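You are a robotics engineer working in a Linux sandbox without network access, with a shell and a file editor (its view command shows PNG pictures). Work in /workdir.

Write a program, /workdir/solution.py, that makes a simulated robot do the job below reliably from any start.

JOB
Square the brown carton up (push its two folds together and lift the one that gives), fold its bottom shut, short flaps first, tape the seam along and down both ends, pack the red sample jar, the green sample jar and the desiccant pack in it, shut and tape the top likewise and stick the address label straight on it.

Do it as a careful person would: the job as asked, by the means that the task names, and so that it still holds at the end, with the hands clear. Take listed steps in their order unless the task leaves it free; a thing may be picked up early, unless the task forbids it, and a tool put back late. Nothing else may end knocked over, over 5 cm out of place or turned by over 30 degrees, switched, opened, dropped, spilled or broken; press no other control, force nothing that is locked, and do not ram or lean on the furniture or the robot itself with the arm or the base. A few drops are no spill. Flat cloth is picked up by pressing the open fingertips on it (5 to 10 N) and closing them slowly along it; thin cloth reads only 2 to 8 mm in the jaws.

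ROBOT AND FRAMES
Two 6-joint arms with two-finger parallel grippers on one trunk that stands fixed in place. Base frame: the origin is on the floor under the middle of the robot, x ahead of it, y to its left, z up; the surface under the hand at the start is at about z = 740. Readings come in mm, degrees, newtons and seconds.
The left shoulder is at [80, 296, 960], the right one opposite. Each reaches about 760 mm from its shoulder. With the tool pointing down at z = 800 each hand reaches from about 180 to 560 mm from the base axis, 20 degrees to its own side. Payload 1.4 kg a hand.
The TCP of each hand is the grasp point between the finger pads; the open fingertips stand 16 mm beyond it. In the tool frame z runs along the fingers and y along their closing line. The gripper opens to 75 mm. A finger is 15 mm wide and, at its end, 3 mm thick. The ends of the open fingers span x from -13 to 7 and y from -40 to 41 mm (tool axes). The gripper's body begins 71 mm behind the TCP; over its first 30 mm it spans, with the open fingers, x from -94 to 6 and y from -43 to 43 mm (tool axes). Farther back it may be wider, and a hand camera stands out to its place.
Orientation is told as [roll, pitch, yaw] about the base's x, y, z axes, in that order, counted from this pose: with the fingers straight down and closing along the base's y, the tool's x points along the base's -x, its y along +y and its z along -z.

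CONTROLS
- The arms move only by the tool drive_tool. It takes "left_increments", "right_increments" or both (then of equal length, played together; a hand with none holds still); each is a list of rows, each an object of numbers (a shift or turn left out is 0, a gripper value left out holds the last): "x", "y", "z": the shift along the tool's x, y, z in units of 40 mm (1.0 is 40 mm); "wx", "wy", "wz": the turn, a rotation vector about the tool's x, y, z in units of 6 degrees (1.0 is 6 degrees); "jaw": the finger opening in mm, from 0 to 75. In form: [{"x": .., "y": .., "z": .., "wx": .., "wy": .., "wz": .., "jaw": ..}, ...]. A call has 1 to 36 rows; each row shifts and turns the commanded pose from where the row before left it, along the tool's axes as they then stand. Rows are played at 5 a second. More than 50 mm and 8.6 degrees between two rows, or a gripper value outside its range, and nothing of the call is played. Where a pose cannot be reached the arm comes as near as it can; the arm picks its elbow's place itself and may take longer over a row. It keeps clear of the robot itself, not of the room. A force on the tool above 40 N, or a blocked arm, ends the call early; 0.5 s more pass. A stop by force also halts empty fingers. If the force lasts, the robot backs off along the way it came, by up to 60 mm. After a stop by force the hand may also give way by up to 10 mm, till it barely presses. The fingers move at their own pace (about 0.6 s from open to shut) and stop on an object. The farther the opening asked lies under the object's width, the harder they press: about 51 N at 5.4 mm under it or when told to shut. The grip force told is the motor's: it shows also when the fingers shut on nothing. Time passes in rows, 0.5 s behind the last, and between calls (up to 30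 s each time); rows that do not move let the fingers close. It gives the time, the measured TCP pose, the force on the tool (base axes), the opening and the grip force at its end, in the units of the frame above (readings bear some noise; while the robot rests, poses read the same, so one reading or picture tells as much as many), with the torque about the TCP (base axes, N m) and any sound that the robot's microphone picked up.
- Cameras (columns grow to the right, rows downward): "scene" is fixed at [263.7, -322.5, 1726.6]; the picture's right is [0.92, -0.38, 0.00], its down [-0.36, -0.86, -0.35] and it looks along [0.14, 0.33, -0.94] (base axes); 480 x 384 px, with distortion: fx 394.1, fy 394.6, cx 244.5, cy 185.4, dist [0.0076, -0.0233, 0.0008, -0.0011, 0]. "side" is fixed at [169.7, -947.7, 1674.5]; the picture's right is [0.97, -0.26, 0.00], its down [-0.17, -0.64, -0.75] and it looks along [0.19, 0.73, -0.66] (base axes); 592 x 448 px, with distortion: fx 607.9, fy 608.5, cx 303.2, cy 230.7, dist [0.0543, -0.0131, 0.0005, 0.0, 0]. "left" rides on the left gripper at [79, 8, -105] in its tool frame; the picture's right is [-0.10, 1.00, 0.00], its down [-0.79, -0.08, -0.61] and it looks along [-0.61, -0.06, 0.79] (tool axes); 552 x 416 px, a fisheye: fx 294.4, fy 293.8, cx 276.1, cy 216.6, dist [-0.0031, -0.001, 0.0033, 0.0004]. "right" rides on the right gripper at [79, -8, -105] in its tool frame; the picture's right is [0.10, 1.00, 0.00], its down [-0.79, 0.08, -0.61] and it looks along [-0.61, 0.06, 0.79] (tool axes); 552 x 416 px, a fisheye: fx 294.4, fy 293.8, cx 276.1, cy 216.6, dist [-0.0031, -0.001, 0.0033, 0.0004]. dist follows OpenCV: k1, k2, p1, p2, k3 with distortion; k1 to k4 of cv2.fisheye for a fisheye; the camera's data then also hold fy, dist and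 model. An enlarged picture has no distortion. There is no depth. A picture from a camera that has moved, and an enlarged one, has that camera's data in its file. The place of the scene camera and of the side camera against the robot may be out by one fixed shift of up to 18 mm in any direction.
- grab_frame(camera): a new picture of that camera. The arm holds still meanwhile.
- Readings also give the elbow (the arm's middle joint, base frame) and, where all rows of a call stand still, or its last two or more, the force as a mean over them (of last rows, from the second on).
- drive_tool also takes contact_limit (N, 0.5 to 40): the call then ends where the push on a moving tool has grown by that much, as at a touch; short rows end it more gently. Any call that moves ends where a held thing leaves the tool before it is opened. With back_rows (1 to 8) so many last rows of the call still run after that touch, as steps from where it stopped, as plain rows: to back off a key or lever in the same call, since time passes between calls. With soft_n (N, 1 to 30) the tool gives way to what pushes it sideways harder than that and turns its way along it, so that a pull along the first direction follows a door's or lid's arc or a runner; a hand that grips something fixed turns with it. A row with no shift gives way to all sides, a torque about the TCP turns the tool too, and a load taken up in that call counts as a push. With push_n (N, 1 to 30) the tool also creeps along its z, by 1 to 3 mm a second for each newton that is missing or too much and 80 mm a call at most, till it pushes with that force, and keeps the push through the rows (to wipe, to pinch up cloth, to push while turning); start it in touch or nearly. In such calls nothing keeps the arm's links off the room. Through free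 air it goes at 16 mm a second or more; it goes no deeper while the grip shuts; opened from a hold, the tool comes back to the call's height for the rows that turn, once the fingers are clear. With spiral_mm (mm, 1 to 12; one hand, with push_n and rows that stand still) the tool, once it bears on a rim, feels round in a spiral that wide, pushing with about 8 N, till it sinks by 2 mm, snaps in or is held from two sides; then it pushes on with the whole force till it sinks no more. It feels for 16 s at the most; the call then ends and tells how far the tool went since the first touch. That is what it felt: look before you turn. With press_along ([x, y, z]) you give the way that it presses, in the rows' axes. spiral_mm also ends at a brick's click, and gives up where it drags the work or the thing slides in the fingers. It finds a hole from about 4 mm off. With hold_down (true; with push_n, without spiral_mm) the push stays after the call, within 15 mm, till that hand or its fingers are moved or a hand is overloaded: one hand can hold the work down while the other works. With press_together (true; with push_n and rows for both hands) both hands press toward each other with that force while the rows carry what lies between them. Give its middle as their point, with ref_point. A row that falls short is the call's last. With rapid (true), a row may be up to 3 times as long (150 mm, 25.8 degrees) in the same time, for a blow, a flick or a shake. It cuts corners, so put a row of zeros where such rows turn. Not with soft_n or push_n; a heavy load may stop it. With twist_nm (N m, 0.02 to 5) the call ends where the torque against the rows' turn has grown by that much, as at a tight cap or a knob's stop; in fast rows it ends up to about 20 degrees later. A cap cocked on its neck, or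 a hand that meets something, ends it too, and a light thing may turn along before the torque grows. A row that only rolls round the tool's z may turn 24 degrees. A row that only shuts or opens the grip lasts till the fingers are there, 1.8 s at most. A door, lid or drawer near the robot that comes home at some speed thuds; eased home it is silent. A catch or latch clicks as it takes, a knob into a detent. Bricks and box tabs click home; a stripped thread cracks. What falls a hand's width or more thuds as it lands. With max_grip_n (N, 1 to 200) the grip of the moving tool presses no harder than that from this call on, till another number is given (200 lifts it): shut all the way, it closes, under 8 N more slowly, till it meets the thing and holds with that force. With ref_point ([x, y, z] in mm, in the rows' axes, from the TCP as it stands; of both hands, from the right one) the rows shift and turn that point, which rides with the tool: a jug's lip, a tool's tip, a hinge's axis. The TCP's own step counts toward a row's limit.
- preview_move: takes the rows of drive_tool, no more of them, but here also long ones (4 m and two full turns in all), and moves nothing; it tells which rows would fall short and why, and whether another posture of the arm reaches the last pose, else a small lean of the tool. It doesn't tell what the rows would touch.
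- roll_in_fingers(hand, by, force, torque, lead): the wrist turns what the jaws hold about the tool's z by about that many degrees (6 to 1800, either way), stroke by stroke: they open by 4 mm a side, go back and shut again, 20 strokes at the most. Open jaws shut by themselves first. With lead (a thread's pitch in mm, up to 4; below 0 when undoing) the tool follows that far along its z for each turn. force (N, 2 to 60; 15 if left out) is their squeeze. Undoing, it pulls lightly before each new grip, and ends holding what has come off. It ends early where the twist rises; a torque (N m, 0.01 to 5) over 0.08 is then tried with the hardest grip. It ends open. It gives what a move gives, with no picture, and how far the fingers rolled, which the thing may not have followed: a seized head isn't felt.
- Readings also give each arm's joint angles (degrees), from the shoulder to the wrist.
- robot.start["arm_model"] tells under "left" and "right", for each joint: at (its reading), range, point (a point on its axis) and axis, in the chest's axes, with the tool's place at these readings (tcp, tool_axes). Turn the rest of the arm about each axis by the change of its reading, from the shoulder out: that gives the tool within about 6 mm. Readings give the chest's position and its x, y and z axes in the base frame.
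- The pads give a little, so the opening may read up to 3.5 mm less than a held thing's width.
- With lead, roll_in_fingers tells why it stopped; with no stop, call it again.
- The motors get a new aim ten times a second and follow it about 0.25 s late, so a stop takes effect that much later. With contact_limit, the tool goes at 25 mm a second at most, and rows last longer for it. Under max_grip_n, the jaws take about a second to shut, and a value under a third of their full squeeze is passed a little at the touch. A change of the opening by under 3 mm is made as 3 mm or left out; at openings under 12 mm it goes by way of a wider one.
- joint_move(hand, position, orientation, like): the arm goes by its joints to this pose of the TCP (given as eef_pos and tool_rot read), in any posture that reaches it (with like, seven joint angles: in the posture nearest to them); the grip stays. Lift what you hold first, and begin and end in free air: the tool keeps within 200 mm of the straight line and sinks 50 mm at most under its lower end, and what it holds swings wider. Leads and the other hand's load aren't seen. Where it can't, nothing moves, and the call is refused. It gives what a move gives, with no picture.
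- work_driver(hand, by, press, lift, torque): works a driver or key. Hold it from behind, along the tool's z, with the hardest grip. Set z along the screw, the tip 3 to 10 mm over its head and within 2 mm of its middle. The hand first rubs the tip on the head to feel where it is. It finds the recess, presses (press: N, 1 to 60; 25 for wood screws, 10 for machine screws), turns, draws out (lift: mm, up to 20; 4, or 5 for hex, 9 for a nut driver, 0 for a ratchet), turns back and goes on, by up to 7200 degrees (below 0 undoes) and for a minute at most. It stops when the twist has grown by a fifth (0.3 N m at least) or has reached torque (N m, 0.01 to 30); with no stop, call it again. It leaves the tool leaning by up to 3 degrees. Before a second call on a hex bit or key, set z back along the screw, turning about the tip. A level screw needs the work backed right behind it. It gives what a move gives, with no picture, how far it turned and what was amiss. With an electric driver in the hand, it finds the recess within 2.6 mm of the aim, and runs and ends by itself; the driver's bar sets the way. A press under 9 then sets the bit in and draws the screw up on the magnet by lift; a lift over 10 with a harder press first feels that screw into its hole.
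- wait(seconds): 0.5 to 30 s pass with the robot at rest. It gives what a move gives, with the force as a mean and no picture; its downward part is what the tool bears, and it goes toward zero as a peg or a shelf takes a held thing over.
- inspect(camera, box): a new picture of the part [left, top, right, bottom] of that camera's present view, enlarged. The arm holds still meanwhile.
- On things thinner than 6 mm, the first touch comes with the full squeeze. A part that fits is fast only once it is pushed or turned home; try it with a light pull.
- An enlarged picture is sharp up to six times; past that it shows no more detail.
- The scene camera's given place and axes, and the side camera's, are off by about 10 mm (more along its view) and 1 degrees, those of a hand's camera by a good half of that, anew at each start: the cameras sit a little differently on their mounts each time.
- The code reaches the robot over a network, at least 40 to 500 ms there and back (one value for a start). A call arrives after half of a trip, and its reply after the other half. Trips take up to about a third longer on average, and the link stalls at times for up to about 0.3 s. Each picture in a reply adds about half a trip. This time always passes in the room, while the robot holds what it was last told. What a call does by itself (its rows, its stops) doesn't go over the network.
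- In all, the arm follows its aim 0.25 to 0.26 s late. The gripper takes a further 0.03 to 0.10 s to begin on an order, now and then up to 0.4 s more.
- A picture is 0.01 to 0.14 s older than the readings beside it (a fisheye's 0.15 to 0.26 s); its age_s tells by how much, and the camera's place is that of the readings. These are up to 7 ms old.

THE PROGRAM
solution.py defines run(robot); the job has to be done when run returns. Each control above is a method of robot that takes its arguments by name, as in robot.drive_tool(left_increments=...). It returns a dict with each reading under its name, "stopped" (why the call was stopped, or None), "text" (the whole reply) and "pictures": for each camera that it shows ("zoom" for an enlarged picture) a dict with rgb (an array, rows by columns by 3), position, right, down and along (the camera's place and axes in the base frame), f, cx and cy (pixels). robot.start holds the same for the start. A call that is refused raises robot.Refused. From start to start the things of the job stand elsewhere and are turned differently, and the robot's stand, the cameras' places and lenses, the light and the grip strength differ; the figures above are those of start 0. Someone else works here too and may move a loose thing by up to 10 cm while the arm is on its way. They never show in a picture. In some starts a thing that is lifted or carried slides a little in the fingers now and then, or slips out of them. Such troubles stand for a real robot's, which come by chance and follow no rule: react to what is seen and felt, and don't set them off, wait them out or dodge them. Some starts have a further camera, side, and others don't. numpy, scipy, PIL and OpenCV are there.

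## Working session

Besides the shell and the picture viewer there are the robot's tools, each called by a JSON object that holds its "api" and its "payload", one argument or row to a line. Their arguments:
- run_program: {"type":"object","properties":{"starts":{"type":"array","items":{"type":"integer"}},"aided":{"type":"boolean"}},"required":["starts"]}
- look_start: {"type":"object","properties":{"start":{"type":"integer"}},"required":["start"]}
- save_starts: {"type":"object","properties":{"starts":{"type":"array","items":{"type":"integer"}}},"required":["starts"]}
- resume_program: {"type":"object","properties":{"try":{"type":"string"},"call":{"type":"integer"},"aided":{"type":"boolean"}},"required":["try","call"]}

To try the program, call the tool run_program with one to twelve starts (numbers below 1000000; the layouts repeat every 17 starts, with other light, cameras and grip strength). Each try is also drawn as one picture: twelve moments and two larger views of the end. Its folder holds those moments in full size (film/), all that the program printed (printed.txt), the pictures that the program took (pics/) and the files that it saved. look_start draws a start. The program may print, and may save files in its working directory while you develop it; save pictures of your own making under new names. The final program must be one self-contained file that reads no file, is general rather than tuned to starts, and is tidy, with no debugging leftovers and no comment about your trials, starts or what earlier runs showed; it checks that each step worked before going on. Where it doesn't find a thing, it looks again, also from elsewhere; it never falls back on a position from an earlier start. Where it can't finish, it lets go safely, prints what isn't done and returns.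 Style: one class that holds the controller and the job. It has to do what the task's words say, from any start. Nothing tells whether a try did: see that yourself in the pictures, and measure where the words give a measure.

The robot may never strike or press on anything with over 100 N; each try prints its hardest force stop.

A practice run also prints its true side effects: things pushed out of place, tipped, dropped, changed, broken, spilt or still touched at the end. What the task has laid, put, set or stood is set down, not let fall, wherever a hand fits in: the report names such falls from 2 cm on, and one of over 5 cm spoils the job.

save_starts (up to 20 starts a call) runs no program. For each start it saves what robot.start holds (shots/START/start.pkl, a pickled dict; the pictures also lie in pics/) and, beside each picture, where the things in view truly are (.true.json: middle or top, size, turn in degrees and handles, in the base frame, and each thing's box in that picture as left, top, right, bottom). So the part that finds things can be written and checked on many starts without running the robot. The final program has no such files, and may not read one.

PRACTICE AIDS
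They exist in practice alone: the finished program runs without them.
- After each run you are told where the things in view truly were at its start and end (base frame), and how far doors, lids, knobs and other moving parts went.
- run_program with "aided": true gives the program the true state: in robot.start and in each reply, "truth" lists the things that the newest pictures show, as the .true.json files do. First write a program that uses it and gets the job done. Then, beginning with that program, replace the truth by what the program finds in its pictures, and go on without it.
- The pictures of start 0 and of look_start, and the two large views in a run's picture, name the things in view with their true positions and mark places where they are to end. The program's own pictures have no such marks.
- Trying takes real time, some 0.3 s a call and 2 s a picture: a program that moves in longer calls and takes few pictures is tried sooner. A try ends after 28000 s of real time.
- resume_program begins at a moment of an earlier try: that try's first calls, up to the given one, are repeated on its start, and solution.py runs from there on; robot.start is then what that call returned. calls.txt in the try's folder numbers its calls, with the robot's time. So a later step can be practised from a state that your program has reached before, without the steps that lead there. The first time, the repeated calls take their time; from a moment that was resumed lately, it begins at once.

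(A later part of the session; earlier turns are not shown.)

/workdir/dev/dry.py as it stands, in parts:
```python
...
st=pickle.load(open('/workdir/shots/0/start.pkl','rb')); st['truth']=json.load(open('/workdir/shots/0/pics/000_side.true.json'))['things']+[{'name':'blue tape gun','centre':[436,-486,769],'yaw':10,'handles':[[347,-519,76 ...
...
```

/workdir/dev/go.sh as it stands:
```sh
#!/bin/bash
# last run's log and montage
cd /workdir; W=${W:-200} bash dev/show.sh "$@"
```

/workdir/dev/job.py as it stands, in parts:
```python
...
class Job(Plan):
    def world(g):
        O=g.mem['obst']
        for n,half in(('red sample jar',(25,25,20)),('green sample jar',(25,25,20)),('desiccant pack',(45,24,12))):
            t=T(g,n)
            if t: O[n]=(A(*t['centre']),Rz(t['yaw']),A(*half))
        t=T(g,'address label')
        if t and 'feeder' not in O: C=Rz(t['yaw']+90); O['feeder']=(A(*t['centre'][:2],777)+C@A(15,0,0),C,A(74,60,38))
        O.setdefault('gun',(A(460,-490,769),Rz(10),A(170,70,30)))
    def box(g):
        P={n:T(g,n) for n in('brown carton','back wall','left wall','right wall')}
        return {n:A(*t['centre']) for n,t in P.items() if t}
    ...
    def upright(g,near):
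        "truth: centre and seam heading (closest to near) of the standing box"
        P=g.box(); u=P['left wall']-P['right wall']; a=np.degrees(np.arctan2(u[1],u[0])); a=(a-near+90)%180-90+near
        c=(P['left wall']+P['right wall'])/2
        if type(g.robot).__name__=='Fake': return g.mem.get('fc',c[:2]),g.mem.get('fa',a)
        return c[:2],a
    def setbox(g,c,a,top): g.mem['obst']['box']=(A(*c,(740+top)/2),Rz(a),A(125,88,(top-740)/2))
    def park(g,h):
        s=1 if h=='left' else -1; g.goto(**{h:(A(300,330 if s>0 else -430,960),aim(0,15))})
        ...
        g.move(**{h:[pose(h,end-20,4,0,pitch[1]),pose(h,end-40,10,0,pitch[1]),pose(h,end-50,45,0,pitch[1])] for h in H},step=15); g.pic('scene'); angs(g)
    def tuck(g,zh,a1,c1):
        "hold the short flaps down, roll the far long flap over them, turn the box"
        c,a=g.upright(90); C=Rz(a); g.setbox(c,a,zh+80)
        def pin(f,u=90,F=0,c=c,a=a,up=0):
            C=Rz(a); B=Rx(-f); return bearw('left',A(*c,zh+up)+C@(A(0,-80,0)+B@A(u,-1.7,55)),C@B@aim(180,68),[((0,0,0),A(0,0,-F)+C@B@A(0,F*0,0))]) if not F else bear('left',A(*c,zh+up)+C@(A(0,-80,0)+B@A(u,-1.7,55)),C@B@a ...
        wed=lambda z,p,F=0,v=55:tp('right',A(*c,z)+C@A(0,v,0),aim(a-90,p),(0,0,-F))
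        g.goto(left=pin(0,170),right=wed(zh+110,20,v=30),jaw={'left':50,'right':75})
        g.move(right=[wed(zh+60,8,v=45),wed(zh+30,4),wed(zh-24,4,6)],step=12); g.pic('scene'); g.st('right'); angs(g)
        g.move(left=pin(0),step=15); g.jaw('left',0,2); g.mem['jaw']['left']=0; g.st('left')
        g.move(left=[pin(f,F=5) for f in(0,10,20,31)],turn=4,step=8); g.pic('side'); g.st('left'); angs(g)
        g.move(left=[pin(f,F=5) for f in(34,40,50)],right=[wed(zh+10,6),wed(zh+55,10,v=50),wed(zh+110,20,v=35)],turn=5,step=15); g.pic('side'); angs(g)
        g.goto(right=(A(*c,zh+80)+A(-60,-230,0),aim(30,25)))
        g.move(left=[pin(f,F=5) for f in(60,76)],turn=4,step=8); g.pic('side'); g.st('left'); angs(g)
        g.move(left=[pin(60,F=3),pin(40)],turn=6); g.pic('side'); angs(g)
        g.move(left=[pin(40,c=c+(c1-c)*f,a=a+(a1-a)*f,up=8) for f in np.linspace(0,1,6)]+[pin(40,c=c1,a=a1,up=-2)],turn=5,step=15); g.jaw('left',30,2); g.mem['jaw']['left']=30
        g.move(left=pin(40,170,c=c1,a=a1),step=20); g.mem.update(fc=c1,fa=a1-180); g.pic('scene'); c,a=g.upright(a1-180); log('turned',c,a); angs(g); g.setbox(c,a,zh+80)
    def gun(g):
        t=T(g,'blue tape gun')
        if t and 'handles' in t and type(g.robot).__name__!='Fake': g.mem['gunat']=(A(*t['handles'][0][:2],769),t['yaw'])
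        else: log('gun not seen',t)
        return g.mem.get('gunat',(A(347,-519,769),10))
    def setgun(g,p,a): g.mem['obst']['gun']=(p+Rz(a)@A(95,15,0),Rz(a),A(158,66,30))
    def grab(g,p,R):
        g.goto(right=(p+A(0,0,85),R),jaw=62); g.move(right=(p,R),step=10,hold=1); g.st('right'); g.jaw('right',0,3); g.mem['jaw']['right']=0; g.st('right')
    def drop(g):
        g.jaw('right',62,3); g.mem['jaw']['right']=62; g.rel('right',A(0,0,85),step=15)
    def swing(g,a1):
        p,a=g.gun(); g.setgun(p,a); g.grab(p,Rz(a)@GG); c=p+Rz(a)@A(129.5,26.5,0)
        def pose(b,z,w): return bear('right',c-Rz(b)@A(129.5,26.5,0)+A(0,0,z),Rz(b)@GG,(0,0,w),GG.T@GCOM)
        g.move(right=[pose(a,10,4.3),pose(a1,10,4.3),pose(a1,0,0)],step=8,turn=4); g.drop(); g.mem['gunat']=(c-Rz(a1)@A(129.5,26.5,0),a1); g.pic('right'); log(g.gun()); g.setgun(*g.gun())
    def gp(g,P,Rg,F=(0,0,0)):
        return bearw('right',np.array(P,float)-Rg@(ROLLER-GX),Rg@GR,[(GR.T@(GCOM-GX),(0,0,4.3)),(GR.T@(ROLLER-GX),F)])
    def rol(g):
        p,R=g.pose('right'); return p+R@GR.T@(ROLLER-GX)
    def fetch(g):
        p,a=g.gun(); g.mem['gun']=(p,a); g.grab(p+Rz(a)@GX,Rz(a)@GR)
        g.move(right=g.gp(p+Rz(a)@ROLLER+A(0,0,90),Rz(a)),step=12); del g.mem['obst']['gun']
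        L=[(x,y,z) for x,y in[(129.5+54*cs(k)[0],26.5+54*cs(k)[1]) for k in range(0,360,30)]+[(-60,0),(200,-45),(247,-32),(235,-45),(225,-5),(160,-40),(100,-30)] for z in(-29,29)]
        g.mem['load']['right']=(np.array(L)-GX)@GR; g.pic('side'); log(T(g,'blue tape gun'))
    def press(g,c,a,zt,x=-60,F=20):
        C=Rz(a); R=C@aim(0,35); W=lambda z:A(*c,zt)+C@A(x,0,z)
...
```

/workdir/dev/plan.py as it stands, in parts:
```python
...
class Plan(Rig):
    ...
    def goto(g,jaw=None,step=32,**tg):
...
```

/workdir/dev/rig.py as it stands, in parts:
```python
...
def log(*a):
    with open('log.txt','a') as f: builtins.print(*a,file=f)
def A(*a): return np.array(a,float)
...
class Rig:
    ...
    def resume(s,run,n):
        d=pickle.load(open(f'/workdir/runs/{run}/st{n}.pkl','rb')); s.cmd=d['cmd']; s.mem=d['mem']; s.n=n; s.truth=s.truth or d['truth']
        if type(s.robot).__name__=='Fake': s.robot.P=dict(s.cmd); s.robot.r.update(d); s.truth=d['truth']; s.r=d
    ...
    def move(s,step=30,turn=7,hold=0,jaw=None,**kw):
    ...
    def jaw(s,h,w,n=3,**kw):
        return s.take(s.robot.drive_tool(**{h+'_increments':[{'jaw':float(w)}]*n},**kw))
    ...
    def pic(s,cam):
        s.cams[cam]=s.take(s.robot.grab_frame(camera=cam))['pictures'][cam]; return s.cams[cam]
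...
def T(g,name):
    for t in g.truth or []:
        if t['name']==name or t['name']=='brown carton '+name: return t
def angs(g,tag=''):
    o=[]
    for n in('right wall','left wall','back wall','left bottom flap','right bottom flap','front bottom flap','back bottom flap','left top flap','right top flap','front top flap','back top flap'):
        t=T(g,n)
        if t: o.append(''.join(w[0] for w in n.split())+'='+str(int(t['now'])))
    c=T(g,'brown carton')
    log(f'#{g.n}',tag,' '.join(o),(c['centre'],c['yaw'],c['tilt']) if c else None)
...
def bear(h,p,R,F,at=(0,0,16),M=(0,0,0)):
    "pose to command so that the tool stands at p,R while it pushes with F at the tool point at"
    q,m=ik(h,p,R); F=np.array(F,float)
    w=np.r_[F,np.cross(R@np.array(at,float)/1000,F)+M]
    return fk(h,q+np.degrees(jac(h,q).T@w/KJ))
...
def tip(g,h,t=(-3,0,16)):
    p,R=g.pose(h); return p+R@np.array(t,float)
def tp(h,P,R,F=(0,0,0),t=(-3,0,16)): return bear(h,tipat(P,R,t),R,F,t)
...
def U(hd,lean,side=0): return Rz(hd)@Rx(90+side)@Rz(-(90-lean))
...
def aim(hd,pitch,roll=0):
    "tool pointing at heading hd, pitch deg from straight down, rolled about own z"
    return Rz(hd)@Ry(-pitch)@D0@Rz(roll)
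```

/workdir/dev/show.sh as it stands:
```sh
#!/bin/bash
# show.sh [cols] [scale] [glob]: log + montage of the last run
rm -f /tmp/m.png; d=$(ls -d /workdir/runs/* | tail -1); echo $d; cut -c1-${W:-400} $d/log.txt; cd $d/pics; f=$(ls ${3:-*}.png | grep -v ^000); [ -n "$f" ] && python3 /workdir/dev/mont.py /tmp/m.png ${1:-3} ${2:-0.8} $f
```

{"api": "resume_program", "payload": {
  "try": "029_start0",
  "call": 88,
  "aided": true
}}

```text
start 0: the program ran to its end; ended at 197 s after 29 calls; force stops 0; side effects: none; picture: runs/031_start0/film.png
truly, at the start (base frame, mm): brown carton middle [412.0, -70.0, 742.0], turned -90.0 degrees; red sample jar middle [300.0, 237.0, 760.0], turned 121.0 degrees; brown carton inside top [367.0, -70.0, 823.0], turned -90.0 degrees; green sample jar middle [424.0, 189.0, 760.0], turned -6.0 degrees; desiccant pack middle [430.0, 304.0, 752.0], turned -174.0 degrees; address label middle [527.0, 190.0, 815.0], turned -90.0 degrees; brown carton left bottom flap middle [325.0, -35.0, 748.0], turned to 0.0 degrees (shut 90.0, open 0.0); brown carton front bottom flap middle [321.0, -70.0, 742.0], turned to 0.0 degrees (shut 90.0, open 0.0); brown carton left wall middle [412.0, -35.0, 748.0], turned to 2.0 degrees (shut 90.0, open 0.0); brown carton back bottom flap middle [321.0, -230.0, 751.0], turned to 0.0 degrees (shut 90.0, open 0.0); brown carton right bottom flap middle [324.0, -265.0, 745.0], turned to -0.0 degrees (shut 90.0, open 0.0); brown carton back wall middle [412.0, -230.0, 751.0], turned to 178.0 degrees (shut 90.0, open 0.0); brown carton left top flap middle [499.0, -35.0, 748.0], turned to 0.0 degrees (shut 90.0, open 0.0); brown carton front top flap middle [503.0, -70.0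, 742.0], turned to 0.0 degrees (shut 90.0, open 0.0); brown carton right wall middle [412.0, -265.0, 745.0], turned to 2.0 degrees (shut 90.0, open 0.0); brown carton back top flap middle [503.0, -230.0, 751.0], turned to 0.0 degrees (shut 90.0, open 0.0)
truly, at the end (base frame, mm): brown carton middle [520.0, 3.0, 871.0], turned 145.0 degrees; red sample jar middle [300.0, 237.0, 760.0], turned 121.0 degrees; brown carton inside top [473.0, -64.0, 916.0], turned 145.0 degrees; green sample jar middle [424.0, 189.0, 760.0], turned -6.0 degrees; desiccant pack middle [430.0, 304.0, 752.0], turned -174.0 degrees; address label middle [527.0, 190.0, 815.0], turned -90.0 degrees; brown carton front bottom flap middle [502.0, -22.0, 949.0], turned to 48.8 degrees (shut 90.0, open 0.0); brown carton back bottom flap middle [421.0, -126.0, 963.0], turned to 1.3 degrees (shut 90.0, open 0.0); brown carton right bottom flap middle [407.0, -19.0, 920.0], turned to 86.8 degrees (shut 90.0, open 0.0); brown carton back wall middle [420.0, -127.0, 871.0], turned to 92.4 degrees (shut 90.0, open 0.0); brown carton left bottom flap middle [533.0, -104.0, 919.0], turned to 88.8 degrees (shut 90.0, open 0.0); brown carton right wall middle [374.0, 6.0, 871.0], turned to 87.6 degrees (shut 90.0, open 0.0); brown carton left wall middle [565.0, -129.0, 871.0], turned to 87.6 degrees (shut 90.0, open 0.0); brown carton back top flap middle [420.0, -127.0, 780.0], turned to -1.0 degrees (shut 90.0, open 0.0); brown carton front top flap middle [517.0, 0.0, 780.0], turned to 5.3 degrees (shut 90.0, open 0.0); brown carton right top flap middle [374.0, 6.0, 784.0], turned to 0.1 degrees (shut 90.0, open 0.0)
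truly, parts that move: brown carton left bottom flap turns from 90 (shut) to 0 (open) degrees: 0 at the start, 0 to 140.8 on the way, 88.8 at the end; brown carton front bottom flap turns from 90 (shut) to 0 (open) degrees: 0 at the start, -7.2 to 90.3 on the way, 48.8 at the end; brown carton left wall turns from 90 (shut) to 0 (open) degrees: 2 at the start, 2 to 87.7 on the way, 87.6 at the end; brown carton back bottom flap turns from 90 (shut) to 0 (open) degrees: 0 at the start, -4 to 2.2 on the way, 1.3 at the end; brown carton right bottom flap turns from 90 (shut) to 0 (open) degrees: -0 at the start, -0 to 140.4 on the way, 86.8 at the end; brown carton back wall turns from 90 (shut) to 0 (open) degrees: 178 at the start, 92.3 to 178 on the way, 92.4 at the end; brown carton left top flap turns from 90 (shut) to 0 (open) degrees: 0 at the start, 0 to 0 on the way, 0 at the end; brown carton front top flap turns from 90 (shut) to 0 (open) degrees: 0 at the start, 0 to 11 on the way, 5.3 at the end
```

```bash
cd /workdir; bash dev/go.sh 4 0.65
```

```text
/workdir/runs/031_start0
#92  t=150.2 r p=[349.4 -95.1 910.2] e=[-0.7 -0.1  9.4] er=[ 0.1 -1.   0. ] F=[-2.3 -0.7  3.5] w=74.7 
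#92  rw=87 lw=87 bw=92 lbf=111 rbf=91 fbf=-1 bbf=-1 ltf=0 rtf=0 ftf=0 btf=0 ([491.0, -113.0, 871.0], 83.0, 90)
#94  t=153.6 l p=[502.9 -18.3 971.6] e=[-0.7  1.9 -5.4] er=[ 0.2  0.3 -0.2] F=[-0.7  0.7 -0.2] w=2.6 
#96  t=156.9 l p=[480.3 -13.  963.8] e=[10.8 -4.5 24.8] er=[-2.7 -3.4 -0.4] F=[ 7.4 -1.7  4.1] w=2.8 
#96  rw=87 lw=87 bw=92 lbf=112 rbf=90 fbf=27 bbf=-1 ltf=0 rtf=0 ftf=0 btf=1 ([491.0, -107.0, 872.0], 85.0, 90)
#98  rw=87 lw=87 bw=92 lbf=94 rbf=84 fbf=46 bbf=-1 rtf=0 ftf=0 btf=2 ([490.0, -107.0, 872.0], 85.0, 90)
#101  t=165.5 l p=[454.1  -9.9 936.6] e=[13.9 -2.7 40. ] er=[-3.3 -6.8  0.7] F=[ 2.1 -0.1  6.1] w=2.6 
#101  rw=87 lw=87 bw=92 lbf=89 rbf=87 fbf=72 bbf=-1 ltf=0 rtf=0 ftf=0 btf=2 ([486.0, -107.0, 873.0], 84.0, 90)
#103  rw=87 lw=87 bw=92 lbf=88 rbf=82 fbf=37 bbf=-1 ltf=0 rtf=0 ftf=0 btf=1 ([483.0, -110.0, 872.0], 84.0, 90)
turned [ 432. -103.] -34.911830216609985
#107  rw=87 lw=87 bw=92 lbf=88 rbf=82 fbf=35 bbf=-1 rtf=0 ftf=0 btf=1 ([481.0, -37.0, 871.0], 145.0, 90)
goal in collision left {'table': 219.0, 'red sample jar': 232.0, 'green sample jar': 203.0, 'desiccant pack': 264.0, 'feeder': 164.0, 'gun': 432.0, 'box': 3.0, 'arm': 191.0, 'trunk': 99.0}
#111  rw=87 lw=87 bw=92 lbf=88 rbf=83 fbf=39 bbf=0 rtf=0 ftf=2 btf=0 ([486.0, -39.0, 871.0], 146.0, 90)
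[array([-0.5, 52.3, 43.1]), array([ -7.9, -81.4,  26. ])] [6.5 7.3 9.8] [-9.3 -8.2 -2.6]
#113  rw=87 lw=87 bw=92 lbf=88 rbf=85 fbf=50 bbf=2 rtf=0 ftf=11 btf=-7 ([502.0, -31.0, 870.0], 143.0, 90)
[array([ 6.8, 63.5, 35.4]), array([-10.8, -63.6,   9.1])] [ 2.5  9.7 13. ] [-9.4 -8.5  8.5]
#115  rw=87 lw=87 bw=92 lbf=90 rbf=90 fbf=90 bbf=1 rtf=0 ftf=5 btf=-1 ([515.0, 0.0, 871.0], 145.0, 90)
[array([ -7.5,  23. , -10.7]), array([-17.2, -51. , -37.8])] [ 0.7 -0.5  7.6] [-1.5 -1.2  2. ]
#117  rw=87 lw=87 bw=92 lbf=88 rbf=86 fbf=48 bbf=1 rtf=0 ftf=5 btf=-1 ([520.0, 3.0, 871.0], 145.0, 90)
```

View /tmp/m.png

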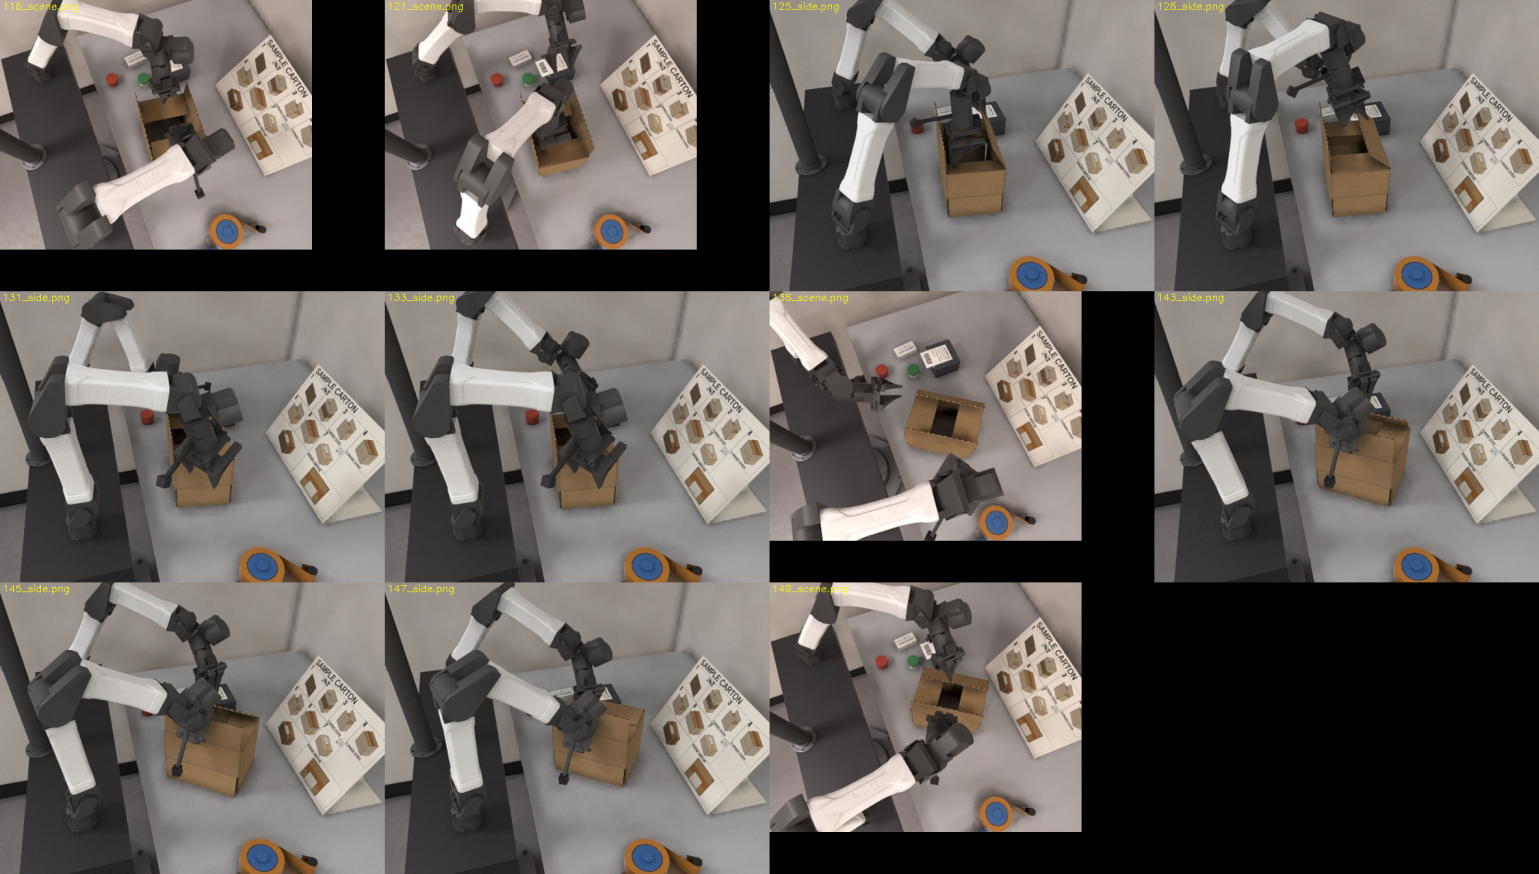

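```bash
cd /workdir
python3 - <<'E'
s=open('dev/job.py').read()
old=s[s.index("    def tuck(g"):s.index("    def gun(g")]
new='''    def tuck(g,zh,a1,c1):
        "hold the short flaps down, roll the long flaps over them, turn the box"
        c,a=g.upright(90); C=Rz(a); g.setbox(c,a,zh+80)
        def pin(h,f,u=90,F=0,c=c,a=a,up=0):
            C=Rz(a+180*(h=='right')); B=Rx(-f)
            return bear(h,A(*c,zh+up)+C@(A(0,-80,0)+B@A(u,-1.7,55)),C@B@aim(180,68),(0,0,-F),(0,0,0),C@A((-.4+F*.055*np.sin(np.radians(f)))*(F>0),0,0))
        wed=lambda z,p,F=0,v=55:tp('right',A(*c,z)+C@A(0,v,0),aim(a-90,p),(0,0,-F))
        L,R='left','right'
        g.goto(left=pin(L,0,170),right=wed(zh+110,20,v=30),jaw={'left':50,'right':75})
        g.move(right=[wed(zh+60,8,v=45),wed(zh+30,4),wed(zh-28,4,6)],step=12); g.st(R); angs(g)
        g.move(left=pin(L,0),step=15); g.jaw(L,0,2); g.mem['jaw'][L]=0
        g.move(left=[pin(L,f,F=5) for f in(0,10,20,33)],turn=4,step=8)
        g.move(left=[pin(L,f,F=5) for f in(36,42,50)],right=[wed(zh+10,6),wed(zh+55,10,v=50),wed(zh+110,20,v=35)],turn=5,step=15); g.pic('scene'); angs(g)
        g.goto(right=pin(R,0,175),jaw=50); g.move(right=pin(R,0),step=15); g.jaw(R,0,2); g.mem['jaw'][R]=0; g.st(R)
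        g.move(left=[pin(L,f,F=4) for f in(50,50,60,80)],right=[pin(R,f,F=4) for f in(0,25,55,80)],turn=5,step=8); g.pic('side'); g.st(L); g.st(R); angs(g)
        g.move(**{h:[pin(h,60,F=2),pin(h,42)] for h in H},turn=6); g.jaw(R,30,2); g.mem['jaw'][R]=30; g.move(right=pin(R,42,175),step=20); g.pic('side'); angs(g)
        g.park(R)
        g.move(left=[pin(L,42,c=c+(c1-c)*f,a=a+(a1-a)*f,up=8) for f in np.linspace(0,1,6)]+[pin(L,42,c=c1,a=a1,up=-2)],turn=5,step=15); g.jaw(L,30,2); g.mem['jaw'][L]=30
        g.move(left=pin(L,42,170,c=c1,a=a1),step=20); g.mem.update(fc=c1,fa=a1-180); g.pic('scene'); c,a=g.upright(a1-180); log('turned',c,a); angs(g); g.setbox(c,a,zh+65)
    def fold(g,S,end,M,r=58,jaw=None):
        "S: hand -> (hinge point, frame with y outward, angle, orientation(angle), tool point); tips push the flaps round, corrected from the readings"
        def pose(h,f,off,F,b=A(0,0),fn=None):
            o,C,_,Rf,t=S[h]; return tp(h,o+C@Rx(f)@A(b[0],off,r+b[1]),Rf(f),C@Rx(f if fn is None else fn)@A(0,-F,0),t)
        def seen(h):
            o,C,_,_,t=S[h]; x,y,z=C.T@(tip(g,h,t)-o); d=max(np.hypot(y,z),10); return x,d,np.degrees(np.arctan2(-y,z)+np.arcsin(4/d))
        g.goto(**{h:pose(h,S[h][2],42,0) for h in sorted(S,reverse=True)},jaw=jaw)
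        f={h:S[h][2] for h in S}; F={h:.6*M/r for h in S}; b={h:A(0,0) for h in S}
        g.move(**{h:[pose(h,f[h],4,0),pose(h,f[h],4,F[h])] for h in S},step=12)
        for k in range(14):
            m={h:seen(h) for h in S}; log(' fold',{h[0]:(A(*m[h]),round(F[h],1)) for h in S})
            if type(g.robot).__name__=='Fake': m={h:(0,r,f[h]) for h in S}
            if all(m[h][2]>end-5 for h in S): break
            P={}
            for h in S:
                x,d,now=m[h]; b[h]=np.clip(b[h]+.6*A(-x,r-d),-30,30); F[h]=np.clip(F[h]+np.clip((f[h]-now)*.15,-1.5,2),1,2*M/r)
                f[h]=min(now+17,end,min(v[2] for v in m.values())+35); P[h]=pose(h,f[h],4,F[h],b[h],(now+f[h])/2)
            g.move(**P,step=8)
        return pose
    def shut(g,a,zh):
        c,a=g.upright(a); C=Rz(a); W=lambda *p:A(*c,zh)+C@A(*p)
        S={'left':(W(-55,80,0),C,38,lambda f:C@Rx(-np.interp(f,[40,85],[25,0]))@aim(0,35),(-3,39,16)),
           'right':(W(40,-80,0),C@Rz(180),38,lambda f:C@aim(80,50),(-3,0,16))}
        pose=g.fold(S,90,480,r=52,jaw={'left':75,'right':0}); g.pic('side'); angs(g)
        g.move(left=tp('left',W(-55,0,4),C@aim(0,35),(0,0,-22)),step=6); g.pic('left'); g.st('left'); log(C.T@(tip(g,'left')-W(0,0,0))); angs(g)
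        g.move(right=[pose('right',90,4,0),pose('right',90,50,0)],step=15); g.pic('side'); angs(g); g.setbox(c,a,zh+4)
'''
open('dev/job.py','w').write(s.replace(old,new))
E
cat > solution.py <<'E'
import sys; sys.path.insert(0,'/workdir/dev')
from job import *
def run(robot):
    g=Job(robot); g.resume('029_start0',88); g.world(); g.mem.update(fc=A(412,-101),fa=83)
    g.tuck(922,145,A(430,-105))
    g.shut(-35,922)
    g.swing(32); g.fetch(); c,a=g.upright(-35)
    g.goto(right=g.gp(A(*c,935)+Rz(a)@A(165,0,0),U(a,8))); g.pic('side'); g.st('right'); log(T(g,'blue tape gun'),g.rol()); g.pic('left'); angs(g)
E
python3 dev/dry.py; grep -i -E "coll|turn by|UNRE|ROUTE" /tmp/dry/log.txt
```

```text
UNREACHABLE right [ 309.6 -264.7  977. ] [ -23.5    8.2  114.2   92.7   27.3 -128.4]
  File "/workdir/solution.py", line 5, in run
    g.tuck(922,145,A(430,-105))
    ~~~~~~^^^^^^^^^^^^^^^^^^^^^
  File "/workdir/dev/job.py", line 102, in tuck
    g.goto(right=pin(R,0,175),jaw=50); g.move(right=pin(R,0),step=15); g.jaw(R,0,2); g.mem['jaw'][R]=0; g.st(R)
    ~~~~~~^^^^^^^^^^^^^^^^^^^^^^^^^^^
  File "/workdir/dev/plan.py", line 59, in goto
    Qs=g.route(h,goal); P=[]
  File "/workdir/dev/plan.py", line 36, in route
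    if m<.5: log('UNREACHABLE',h,goal[0],q1); raise RuntimeError('unreachable')
                                              ^^^^^^^^^^^^^^^^^^^^^^^^^^^^^^^^^
RuntimeError: unreachable

calls 8 margins {'left': np.float64(20.676846932507914), 'right': np.float64(8.925820089046056)}
UNREACHABLE right [ 309.6 -264.7  977. ] [ -23.5    8.2  114.2   92.7   27.3 -128.4]
```

```bash
cd /workdir; cat > /tmp/t.py <<'E'
import sys; sys.path.insert(0,'/workdir/dev')
from job import *
for zh in(922,844):
  for c in(A(412,-101),A(450,-110)):
    for pitch in(55,68,80):
        def pose(a,f,u=92,c=c):
            C=Rz(a); B=Rx(f); return A(*c,zh)+C@(A(0,80,0)+B@A(u,1.7,55)),C@B@aim(180,pitch)
        print(zh,c,pitch,[int(ik('left',*pose(*k))[1]) for k in((85,0,170),(85,0),(85,35),(85,80),(85,42,170),(100,0),(100,40),(100,80),(115,42),(145,0),(145,42),(145,80),(145,42,170))],ik('left',*pose(85,80))[0],ik('left',*pose(145,80))[0])
E
python3 /tmp/t.py
```

```text
922 [ 412. -101.] 55 [36, 42, 14, -60, -13, 56, 27, 3, 38, 61, 45, 14, 29] [ 23.7  87.8  13.8 148.3  16.8 -78.9] [ 39.2  27.1 142.7 -73.2  59.8  78.4]
922 [ 412. -101.] 68 [22, 30, 16, -44, 1, 42, 25, 9, 43, 55, 36, 6, 20] [ 21.8  86.   13.8 132.9   6.2 -62.1] [ 45.1  26.9 148.4 -81.5  78.4  79.9]
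922 [ 412. -101.] 80 [10, 21, 12, 4, 5, 31, 29, 19, 32, 44, 30, 0, 15] [ 20.7  43.9 106.5 -43.8   6.1  63.6] [ 51.8  28.4 151.  -87.6  96.9  80.4]
922 [ 450. -110.] 55 [35, 40, 1, -88, -33, 55, 26, 1, 37, 64, 53, 19, 35] [ 23.   88.1  13.8 148.9  17.5 -79.7] [ 36.4  31.2 133.8 -68.1  57.   78.1]
922 [ 450. -110.] 68 [22, 29, 16, -47, -7, 48, 24, 8, 41, 59, 43, 11, 26] [ 21.2  86.7  13.8 135.5   6.7 -65.4] [ 41.5  30.4 140.1 -76.6  74.8  79.7]
922 [ 450. -110.] 80 [10, 20, 11, 3, 5, 40, 27, 20, 37, 49, 33, 5, 20] [ 20.1  49.8  93.7 -35.1   5.5  61.9] [ 47.4  31.1 143.3 -82.7  92.5  80.2]
844 [ 412. -101.] 55 [36, 42, 26, -52, 1, 44, 27, 3, 38, 58, 38, -2, 20] [ 23.7  95.7  13.8 140.4  16.8 -78.9] [ 39.2  47.8 139.8 -91.   59.8  78.4]
844 [ 412. -101.] 68 [22, 30, 16, -36, 15, 33, 25, 9, 38, 46, 28, -12, 13] [ 21.8  94.6  13.8 124.3   6.2 -62.1] [  45.1   49.8  144.5 -100.5   78.4   79.9]
844 [ 412. -101.] 80 [10, 21, 12, 4, 5, 25, 26, 6, 12, 29, 9, -18, -1] [ 20.7  57.3 104.3 -55.    6.1  63.6] [  51.8   52.3  146.1 -106.7   96.9   80.4]
844 [ 450. -110.] 55 [35, 40, 19, -91, -10, 53, 26, 3, 37, 64, 46, 4, 27] [ 23.   95.4  13.8 141.5  17.5 -79.7] [ 36.4  49.3 131.1 -83.6  57.   78.1]
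844 [ 450. -110.] 68 [22, 29, 16, -47, 7, 42, 24, 8, 41, 52, 31, -5, 20] [ 21.2  94.6  13.8 127.6   6.7 -65.4] [ 41.5  50.3 136.6 -93.1  74.8  79.7]
844 [ 450. -110.] 80 [10, 20, 11, 3, 5, 29, 27, 13, 18, 31, 13, -11, 2] [ 20.1  62.   91.6 -45.3   5.5  61.9] [ 47.4  52.2 139.  -99.5  92.5  80.2]
```

```bash
cd /workdir; python3 - <<'E'
s=open('dev/job.py').read()
a=s.index("        g.goto(right=pin(R,0,175)"); b=s.index("        g.move(left=[pin(L,42,c=c+")
s=s[:a]+"""        g.park(R); g.move(left=[pin(L,76,F=4),pin(L,60,F=2),pin(L,42)],turn=5,step=8)\n"""+s[b:]
s=s.replace("def fold(g,S,end,M,r=58,jaw=None):","def fold(g,S,end,M,r=58,jaw=None,lag=-35):")
s=s.replace("f[h]=min(now+17,end,min(v[2] for v in m.values())+35)","f[h]=min(now+17,end,max(now,m['right'][2]-lag) if h=='left' else m['left'][2]+45)")
s=s.replace("C@Rz(180),38,lambda","C@Rz(180),0,lambda").replace("r=52,jaw={'left':75,'right':0})","r=55,jaw={'left':75,'right':0},lag=-3)")
open('dev/job.py','w').write(s)
E
python3 dev/dry.py; grep -i -E "coll|turn by|UNRE|ROUTE" /tmp/dry/log.txt
```

```text
calls 43 margins {'left': np.float64(20.676846932507914), 'right': np.float64(8.925820089046056)}
goal in collision left {'table': 227.0, 'red sample jar': 248.0, 'green sample jar': 263.0, 'desiccant pack': 341.0, 'feeder': 220.0, 'gun': 423.0, 'box': 4.0, 'arm': 120.0, 'trunk': 107.0}
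```

{"api": "resume_program", "payload": {
  "try": "029_start0",
  "call": 88,
  "aided": true
}}

```text
start 0: the program crashed; ended at 175 s after 14 calls; force stops 0; side effects: none; picture: runs/032_start0/film.png
truly, at the start (base frame, mm): brown carton middle [412.0, -70.0, 742.0], turned -90.0 degrees; red sample jar middle [300.0, 237.0, 760.0], turned 121.0 degrees; brown carton inside top [367.0, -70.0, 823.0], turned -90.0 degrees; green sample jar middle [424.0, 189.0, 760.0], turned -6.0 degrees; desiccant pack middle [430.0, 304.0, 752.0], turned -174.0 degrees; address label middle [527.0, 190.0, 815.0], turned -90.0 degrees; brown carton left bottom flap middle [325.0, -35.0, 748.0], turned to 0.0 degrees (shut 90.0, open 0.0); brown carton front bottom flap middle [321.0, -70.0, 742.0], turned to 0.0 degrees (shut 90.0, open 0.0); brown carton left wall middle [412.0, -35.0, 748.0], turned to 2.0 degrees (shut 90.0, open 0.0); brown carton back bottom flap middle [321.0, -230.0, 751.0], turned to 0.0 degrees (shut 90.0, open 0.0); brown carton right bottom flap middle [324.0, -265.0, 745.0], turned to -0.0 degrees (shut 90.0, open 0.0); brown carton back wall middle [412.0, -230.0, 751.0], turned to 178.0 degrees (shut 90.0, open 0.0); brown carton left top flap middle [499.0, -35.0, 748.0], turned to 0.0 degrees (shut 90.0, open 0.0); brown carton front top flap middle [503.0, -70.0, 742.0], turned to 0.0 degrees (shut 90.0, open 0.0); brown carton right wall middle [412.0, -265.0, 745.0], turned to 2.0 degrees (shut 90.0, open 0.0); brown carton back top flap middle [503.0, -230.0, 751.0], turned to 0.0 degrees (shut 90.0, open 0.0)
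truly, at the end (base frame, mm): brown carton middle [480.0, -40.0, 871.0], turned 146.0 degrees; red sample jar middle [300.0, 237.0, 760.0], turned 121.0 degrees; brown carton inside top [434.0, -108.0, 916.0], turned 146.0 degrees; green sample jar middle [424.0, 189.0, 760.0], turned -6.0 degrees; desiccant pack middle [430.0, 304.0, 752.0], turned -174.0 degrees; address label middle [527.0, 190.0, 815.0], turned -90.0 degrees; brown carton right bottom flap middle [367.0, -64.0, 924.0], turned to 81.9 degrees (shut 90.0, open 0.0); brown carton right wall middle [334.0, -40.0, 871.0], turned to 87.6 degrees (shut 90.0, open 0.0); brown carton front bottom flap middle [467.0, -59.0, 956.0], turned to 33.4 degrees (shut 90.0, open 0.0); brown carton right top flap middle [334.0, -40.0, 784.0], turned to 0.0 degrees (shut 90.0, open 0.0); brown carton back bottom flap middle [381.0, -172.0, 963.0], turned to -1.2 degrees (shut 90.0, open 0.0); brown carton back wall middle [382.0, -171.0, 871.0], turned to 92.4 degrees (shut 90.0, open 0.0); blue tape gun middle [436.0, -486.0, 769.0], turned 10.0 degrees; brown carton left bottom flap middle [495.0, -148.0, 919.0], turned to 88.8 degrees (shut 90.0, open 0.0); brown carton front top flap middle [479.0, -40.0, 780.0], turned to 0.6 degrees (shut 90.0, open 0.0); brown carton back top flap middle [382.0, -171.0, 780.0], turned to 1.4 degrees (shut 90.0, open 0.0)
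truly, parts that move: brown carton left bottom flap turns from 90 (shut) to 0 (open) degrees: 0 at the start, 0 to 115 on the way, 88.8 at the end; brown carton front bottom flap turns from 90 (shut) to 0 (open) degrees: 0 at the start, -2.3 to 46.7 on the way, 33.4 at the end; brown carton left wall turns from 90 (shut) to 0 (open) degrees: 2 at the start, 2 to 87.7 on the way, 87.6 at the end; brown carton back bottom flap turns from 90 (shut) to 0 (open) degrees: 0 at the start, -1.4 to 0 on the way, -1.2 at the end; brown carton right bottom flap turns from 90 (shut) to 0 (open) degrees: -0 at the start, -0 to 93.3 on the way, 81.9 at the end; brown carton back wall turns from 90 (shut) to 0 (open) degrees: 178 at the start, 92.3 to 178 on the way, 92.4 at the end; brown carton left top flap turns from 90 (shut) to 0 (open) degrees: 0 at the start, 0 to 0 on the way, 0 at the end; brown carton front top flap turns from 90 (shut) to 0 (open) degrees: 0 at the start, 0 to 0.6 on the way, 0.6 at the end
Traceback (most recent call last):
  File "solution.py", line 5, in run
    g.tuck(922,145,A(430,-105))
    ~~~~~~^^^^^^^^^^^^^^^^^^^^^
  File "/workdir/dev/job.py", line 104, in tuck
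    g.move(left=pin(L,42,170,c=c1,a=a1),step=20); g.mem.update(fc=c1,fa=a1-180); g.pic('scene'); c,a=g.upright(a1-180); log('turned',c,a); angs(g); g.setbox(c,a,zh+65)
                                                                                                     ~~~~~~~~~^^^^^^^^
  File "/workdir/dev/job.py", line 60, in upright
    P=g.box(); u=P['left wall']-P['right wall']; a=np.degrees(np.arctan2(u[1],u[0])); a=(a-near+90)%180-90+near
                 ~^^^^^^^^^^^^^
KeyError: 'left wall'
```

```bash
cd /workdir; bash dev/go.sh 4 0.65
```

```text
/workdir/runs/032_start0
#91  t=150.3 r p=[349.5 -95.6 906.6] e=[-0.5 -0.6  9.8] er=[ 0.  -0.9 -0.1] F=[-0.6 -0.6  3. ] w=74.7 
#91  rw=87 lw=87 bw=92 lbf=114 rbf=93 fbf=-1 bbf=-1 ltf=0 rtf=0 btf=0 ([491.0, -113.0, 871.0], 83.0, 90)
#96  rw=87 lw=87 bw=92 lbf=100 rbf=84 fbf=45 bbf=-1 ltf=0 rtf=0 ftf=0 btf=3 ([490.0, -107.0, 872.0], 85.0, 90)
```

View /tmp/m.png

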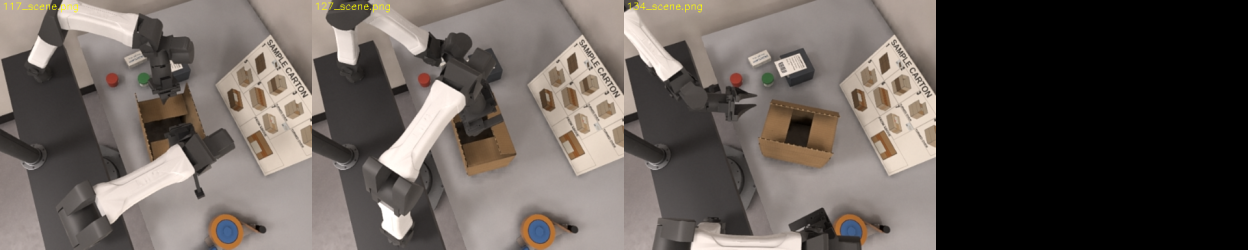

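```bash
cd /workdir; python3 - <<'E'
s=open('dev/job.py').read()
a=s.index("        P=g.box(); u=P['left wall']-P['right wall']; a=np.deg"); b=s.index("    def setbox")
s=s[:a]+"""        if type(g.robot).__name__=='Fake' and 'fc' in g.mem: return g.mem['fc'],g.mem.get('fa',near)
        P=g.box(); a=T(g,'brown carton')['yaw']; a=(a-near+90)%180-90+near
        c=(P['left wall']+P['right wall'])/2 if 'left wall' in P and 'right wall' in P else (P['brown carton']+P['back wall'])/2 if 'back wall' in P else A(*T(g,'inside')['top'])
        return c[:2],a
"""+s[b:]
open('dev/job.py','w').write(s)
E
cat > solution.py <<'E'
import sys; sys.path.insert(0,'/workdir/dev')
from job import *
def run(robot):
    g=Job(robot); g.resume('032_start0',102); g.world(); g.mem.update(fc=A(430,-105),fa=-35); g.setbox(*g.upright(-35),990)
    g.shut(-35,922)
    g.swing(32); g.fetch(); c,a=g.upright(-35)
    g.goto(right=g.gp(A(*c,935)+Rz(a)@A(165,0,0),U(a,8))); g.pic('side'); g.st('right'); log(T(g,'blue tape gun'),g.rol()); g.pic('left'); angs(g)
E
tail -2 runs/032_start0/calls.txt; python3 dev/dry.py; grep -i -E "coll|turn by|UNRE|ROUTE" /tmp/dry/log.txt
```

```text
101 174.9 s drive_tool
102 175.1 s grab_frame
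calls 30 margins {'left': np.float64(2.45598581946156), 'right': np.float64(18.484868247089096)}
goal in collision left {'table': 227.0, 'red sample jar': 248.0, 'green sample jar': 263.0, 'desiccant pack': 341.0, 'feeder': 220.0, 'gun': 423.0, 'box': 1.0, 'arm': 120.0, 'trunk': 107.0}
```

{"api": "resume_program", "payload": {
  "try": "032_start0",
  "call": 102,
  "aided": true
}}

```text
start 0: the program crashed; ended at 243 s after 35 calls; force stops 0; side effects: parcel right bottom is still touched; parcel front bottom is still touched; parcel gun is still touched; picture: runs/033_start0/film.png
truly, at the start (base frame, mm): brown carton middle [412.0, -70.0, 742.0], turned -90.0 degrees; red sample jar middle [300.0, 237.0, 760.0], turned 121.0 degrees; brown carton inside top [367.0, -70.0, 823.0], turned -90.0 degrees; green sample jar middle [424.0, 189.0, 760.0], turned -6.0 degrees; desiccant pack middle [430.0, 304.0, 752.0], turned -174.0 degrees; address label middle [527.0, 190.0, 815.0], turned -90.0 degrees; brown carton left bottom flap middle [325.0, -35.0, 748.0], turned to 0.0 degrees (shut 90.0, open 0.0); brown carton front bottom flap middle [321.0, -70.0, 742.0], turned to 0.0 degrees (shut 90.0, open 0.0); brown carton left wall middle [412.0, -35.0, 748.0], turned to 2.0 degrees (shut 90.0, open 0.0); brown carton back bottom flap middle [321.0, -230.0, 751.0], turned to 0.0 degrees (shut 90.0, open 0.0); brown carton right bottom flap middle [324.0, -265.0, 745.0], turned to -0.0 degrees (shut 90.0, open 0.0); brown carton back wall middle [412.0, -230.0, 751.0], turned to 178.0 degrees (shut 90.0, open 0.0); brown carton left top flap middle [499.0, -35.0, 748.0], turned to 0.0 degrees (shut 90.0, open 0.0); brown carton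 front top flap middle [503.0, -70.0, 742.0], turned to 0.0 degrees (shut 90.0, open 0.0); brown carton right wall middle [412.0, -265.0, 745.0], turned to 2.0 degrees (shut 90.0, open 0.0); brown carton back top flap middle [503.0, -230.0, 751.0], turned to 0.0 degrees (shut 90.0, open 0.0)
truly, at the end (base frame, mm): brown carton middle [461.0, 18.0, 870.0], turned -179.0 degrees; red sample jar middle [300.0, 237.0, 760.0], turned 121.0 degrees; brown carton inside top [463.0, -64.0, 915.0], turned -179.0 degrees; green sample jar middle [424.0, 189.0, 760.0], turned -6.0 degrees; desiccant pack middle [430.0, 304.0, 752.0], turned -174.0 degrees; address label middle [527.0, 190.0, 815.0], turned -90.0 degrees; brown carton right bottom flap middle [384.0, -67.0, 917.0], turned to 91.0 degrees (shut 90.0, open 0.0); blue tape gun middle [430.0, -477.0, 846.0], turned 38.0 degrees; brown carton right wall middle [343.0, -67.0, 871.0], turned to 87.6 degrees (shut 90.0, open 0.0); brown carton front bottom flap middle [462.0, -23.0, 921.0], turned to 90.3 degrees (shut 90.0, open 0.0); brown carton back bottom flap middle [458.0, -140.0, 962.0], turned to 8.2 degrees (shut 90.0, open 0.0); brown carton back wall middle [459.0, -146.0, 871.0], turned to 92.4 degrees (shut 90.0, open 0.0); brown carton left bottom flap middle [536.0, -60.0, 918.0], turned to 90.0 degrees (shut 90.0, open 0.0); brown carton right top flap middle [343.0, -67.0, 783.0], turned to 0.0 degrees (shut 90.0, open 0.0); brown carton front top flap middle [462.0, 11.0, 780.0], turned to 9.7 degrees (shut 90.0, open 0.0); brown carton back top flap middle [459.0, -150.0, 780.0], turned to -4.8 degrees (shut 90.0, open 0.0)
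truly, parts that move: brown carton left bottom flap turns from 90 (shut) to 0 (open) degrees: 0 at the start, 0 to 115 on the way, 90 at the end; brown carton front bottom flap turns from 90 (shut) to 0 (open) degrees: 0 at the start, -2.3 to 90.3 on the way, 90.3 at the end; brown carton left wall turns from 90 (shut) to 0 (open) degrees: 2 at the start, 2 to 88.1 on the way, 87.6 at the end; brown carton back bottom flap turns from 90 (shut) to 0 (open) degrees: 0 at the start, -1.4 to 19.4 on the way, 8.2 at the end; brown carton right bottom flap turns from 90 (shut) to 0 (open) degrees: -0 at the start, -0 to 93.3 on the way, 91 at the end; brown carton back wall turns from 90 (shut) to 0 (open) degrees: 178 at the start, 91.9 to 178 on the way, 92.4 at the end; brown carton left top flap turns from 90 (shut) to 0 (open) degrees: 0 at the start, 0 to 0 on the way, 0 at the end; brown carton front top flap turns from 90 (shut) to 0 (open) degrees: 0 at the start, 0 to 12.2 on the way, 9.7 at the end
Traceback (most recent call last):
  File "solution.py", line 7, in run
    g.goto(right=g.gp(A(*c,935)+Rz(a)@A(165,0,0),U(a,8))); g.pic('side'); g.st('right'); log(T(g,'blue tape gun'),g.rol()); g.pic('left'); angs(g)
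    ~~~~~~^^^^^^^^^^^^^^^^^^^^^^^^^^^^^^^^^^^^^^^^^^^^^^^
  File "/workdir/dev/plan.py", line 59, in goto
    Qs=g.route(h,goal); P=[]
  File "/workdir/dev/plan.py", line 36, in route
    if m<.5: log('UNREACHABLE',h,goal[0],q1); raise RuntimeError('unreachable')
                                              ^^^^^^^^^^^^^^^^^^^^^^^^^^^^^^^^^
RuntimeError: unreachable
```

```bash
cd /workdir; bash dev/go.sh 4 0.65
```

```text
/workdir/runs/033_start0
goal in collision left {'table': 228.0, 'red sample jar': 248.0, 'green sample jar': 263.0, 'desiccant pack': 342.0, 'feeder': 221.0, 'gun': 422.0, 'box': 1.0, 'arm': 120.0, 'trunk': 108.0}
 fold {'l': (array([-5. , 65.1, 44.3]), 5.2), 'r': (array([-1.1, 63.7,  8.2]), 5.2)}
 fold {'l': (array([-3.5, 60.7, 42.8]), np.float64(4.3)), 'r': (array([-3.1, 51.1, 23.5]), np.float64(4.0))}
 fold {'l': (array([-3.2, 58.6, 40.8]), np.float64(4.5)), 'r': (array([-6.7, 53.5, 34.1]), np.float64(4.3))}
 fold {'l': (array([-3.3, 56.8, 39.1]), np.float64(4.8)), 'r': (array([-7.5, 53.6, 42.2]), np.float64(5.2))}
 fold {'l': (array([-3.5, 55.8, 40.1]), np.float64(5.1)), 'r': (array([-7. , 51.8, 48.5]), np.float64(6.6))}
 fold {'l': (array([-2.8, 54.5, 42. ]), np.float64(5.8)), 'r': (array([-6. , 48.9, 56.7]), np.float64(8.2))}
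 fold {'l': (array([-1.7, 52.4, 48.7]), np.float64(7.3)), 'r': (array([-4.3, 45. , 69.1]), np.float64(9.5))}
 fold {'l': (array([-2.9, 43.6, 82.4]), np.float64(8.8)), 'r': (array([ 6.8, 47.8, 85.4]), np.float64(10.2))}
 fold {'l': (array([-2.3, 40.3, 77.3]), np.float64(7.3)), 'r': (array([ 10.6,  45.8, 109.6]), np.float64(10.3))}
 fold {'l': (array([ 1.5, 42.7, 77.4]), np.float64(9.0)), 'r': (array([  5. ,  44.6, 112. ]), np.float64(8.8))}
 fold {'l': (array([ 1.7, 42.8, 77.8]), np.float64(10.9)), 'r': (array([  4.4,  45.6, 111.9]), np.float64(7.3))}
 fold {'l': (array([ 2.3, 42.5, 78.2]), np.float64(12.7)), 'r': (array([ -0.1,  49.3, 109.8]), np.float64(5.8))}
 fold {'l': (array([ 2.3, 44.2, 78.7]), np.float64(14.5)), 'r': (array([ -1.4,  48.4, 109.4]), np.float64(4.3))}
 fold {'l': (array([ 2.1, 45.1, 79.4]), np.float64(16.2)), 'r': (array([ -2.2,  48.4, 108.5]), np.float64(2.8))}
#121  rw=87 lw=87 bw=92 lbf=89 rbf=88 fbf=78 bbf=19 rtf=0 ftf=1 btf=0 ([462.0, 6.0, 871.0], -179.0, 90)
#123  t=211.3 l p=[377.3 -52.6 930. ] e=[ 66.5 -55.5  86.4] er=[-16.2 -18.4   4.4] F=[ 0.2  0.8 21.2] w=74.2 
[-62.9  15.1  -3.8]
#123  rw=87 lw=87 bw=92 lbf=89 rbf=89 fbf=90 bbf=16 rtf=0 ftf=12 btf=-7 ([461.0, 22.0, 870.0], -178.0, 90)
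#125  rw=87 lw=87 bw=92 lbf=90 rbf=90 fbf=90 bbf=8 rtf=0 ftf=11 btf=-6 ([461.0, 20.0, 870.0], -178.0, 90)
gun not seen None
#127  t=220.7 r p=[ 349.6 -520.8  773.7] e=[ 2.6 -1.8  4.7] er=[-0.5 -0.7  0.2] F=[ 0.  -0.9  0.7] w=62.1 
#128  t=222.3 r p=[ 350.5 -522.3  772.4] e=[ 3.5 -3.3  3.4] er=[-0.6 -0.9 -0.3] F=[-0.9  0.7  1. ] w=21.9 
(array([ 375., -555.,  769.]), 35.0)
#134  t=238.5 r p=[ 407.1 -536.1  774.7] e=[ 3.4 -1.2  5.7] er=[-0.5 -1.   0.5] F=[ 1.  -2.1 -0.2] w=61.8 
#135  t=240.0 r p=[ 408.2 -538.7  774.1] e=[ 4.5 -3.8  5.1] er=[-0.9 -1.1 -0.1] F=[ 0.  -0.4  1.2] w=21.8 
{'name': 'blue tape gun', 'centre': [430.0, -477.0, 846.0], 'size': [307.0, 125.0, 58.0], 'yaw': 38.0, 'tilt': 2, 'foot_top_z': [813.0, 879.0], 'handles': [[367.0, -549.0, 847.0]]}
UNREACHABLE right [ 546.2  -71.  1109.2] [ 10.3  53.5  14.7  78.6  22.1 -68.4]
```

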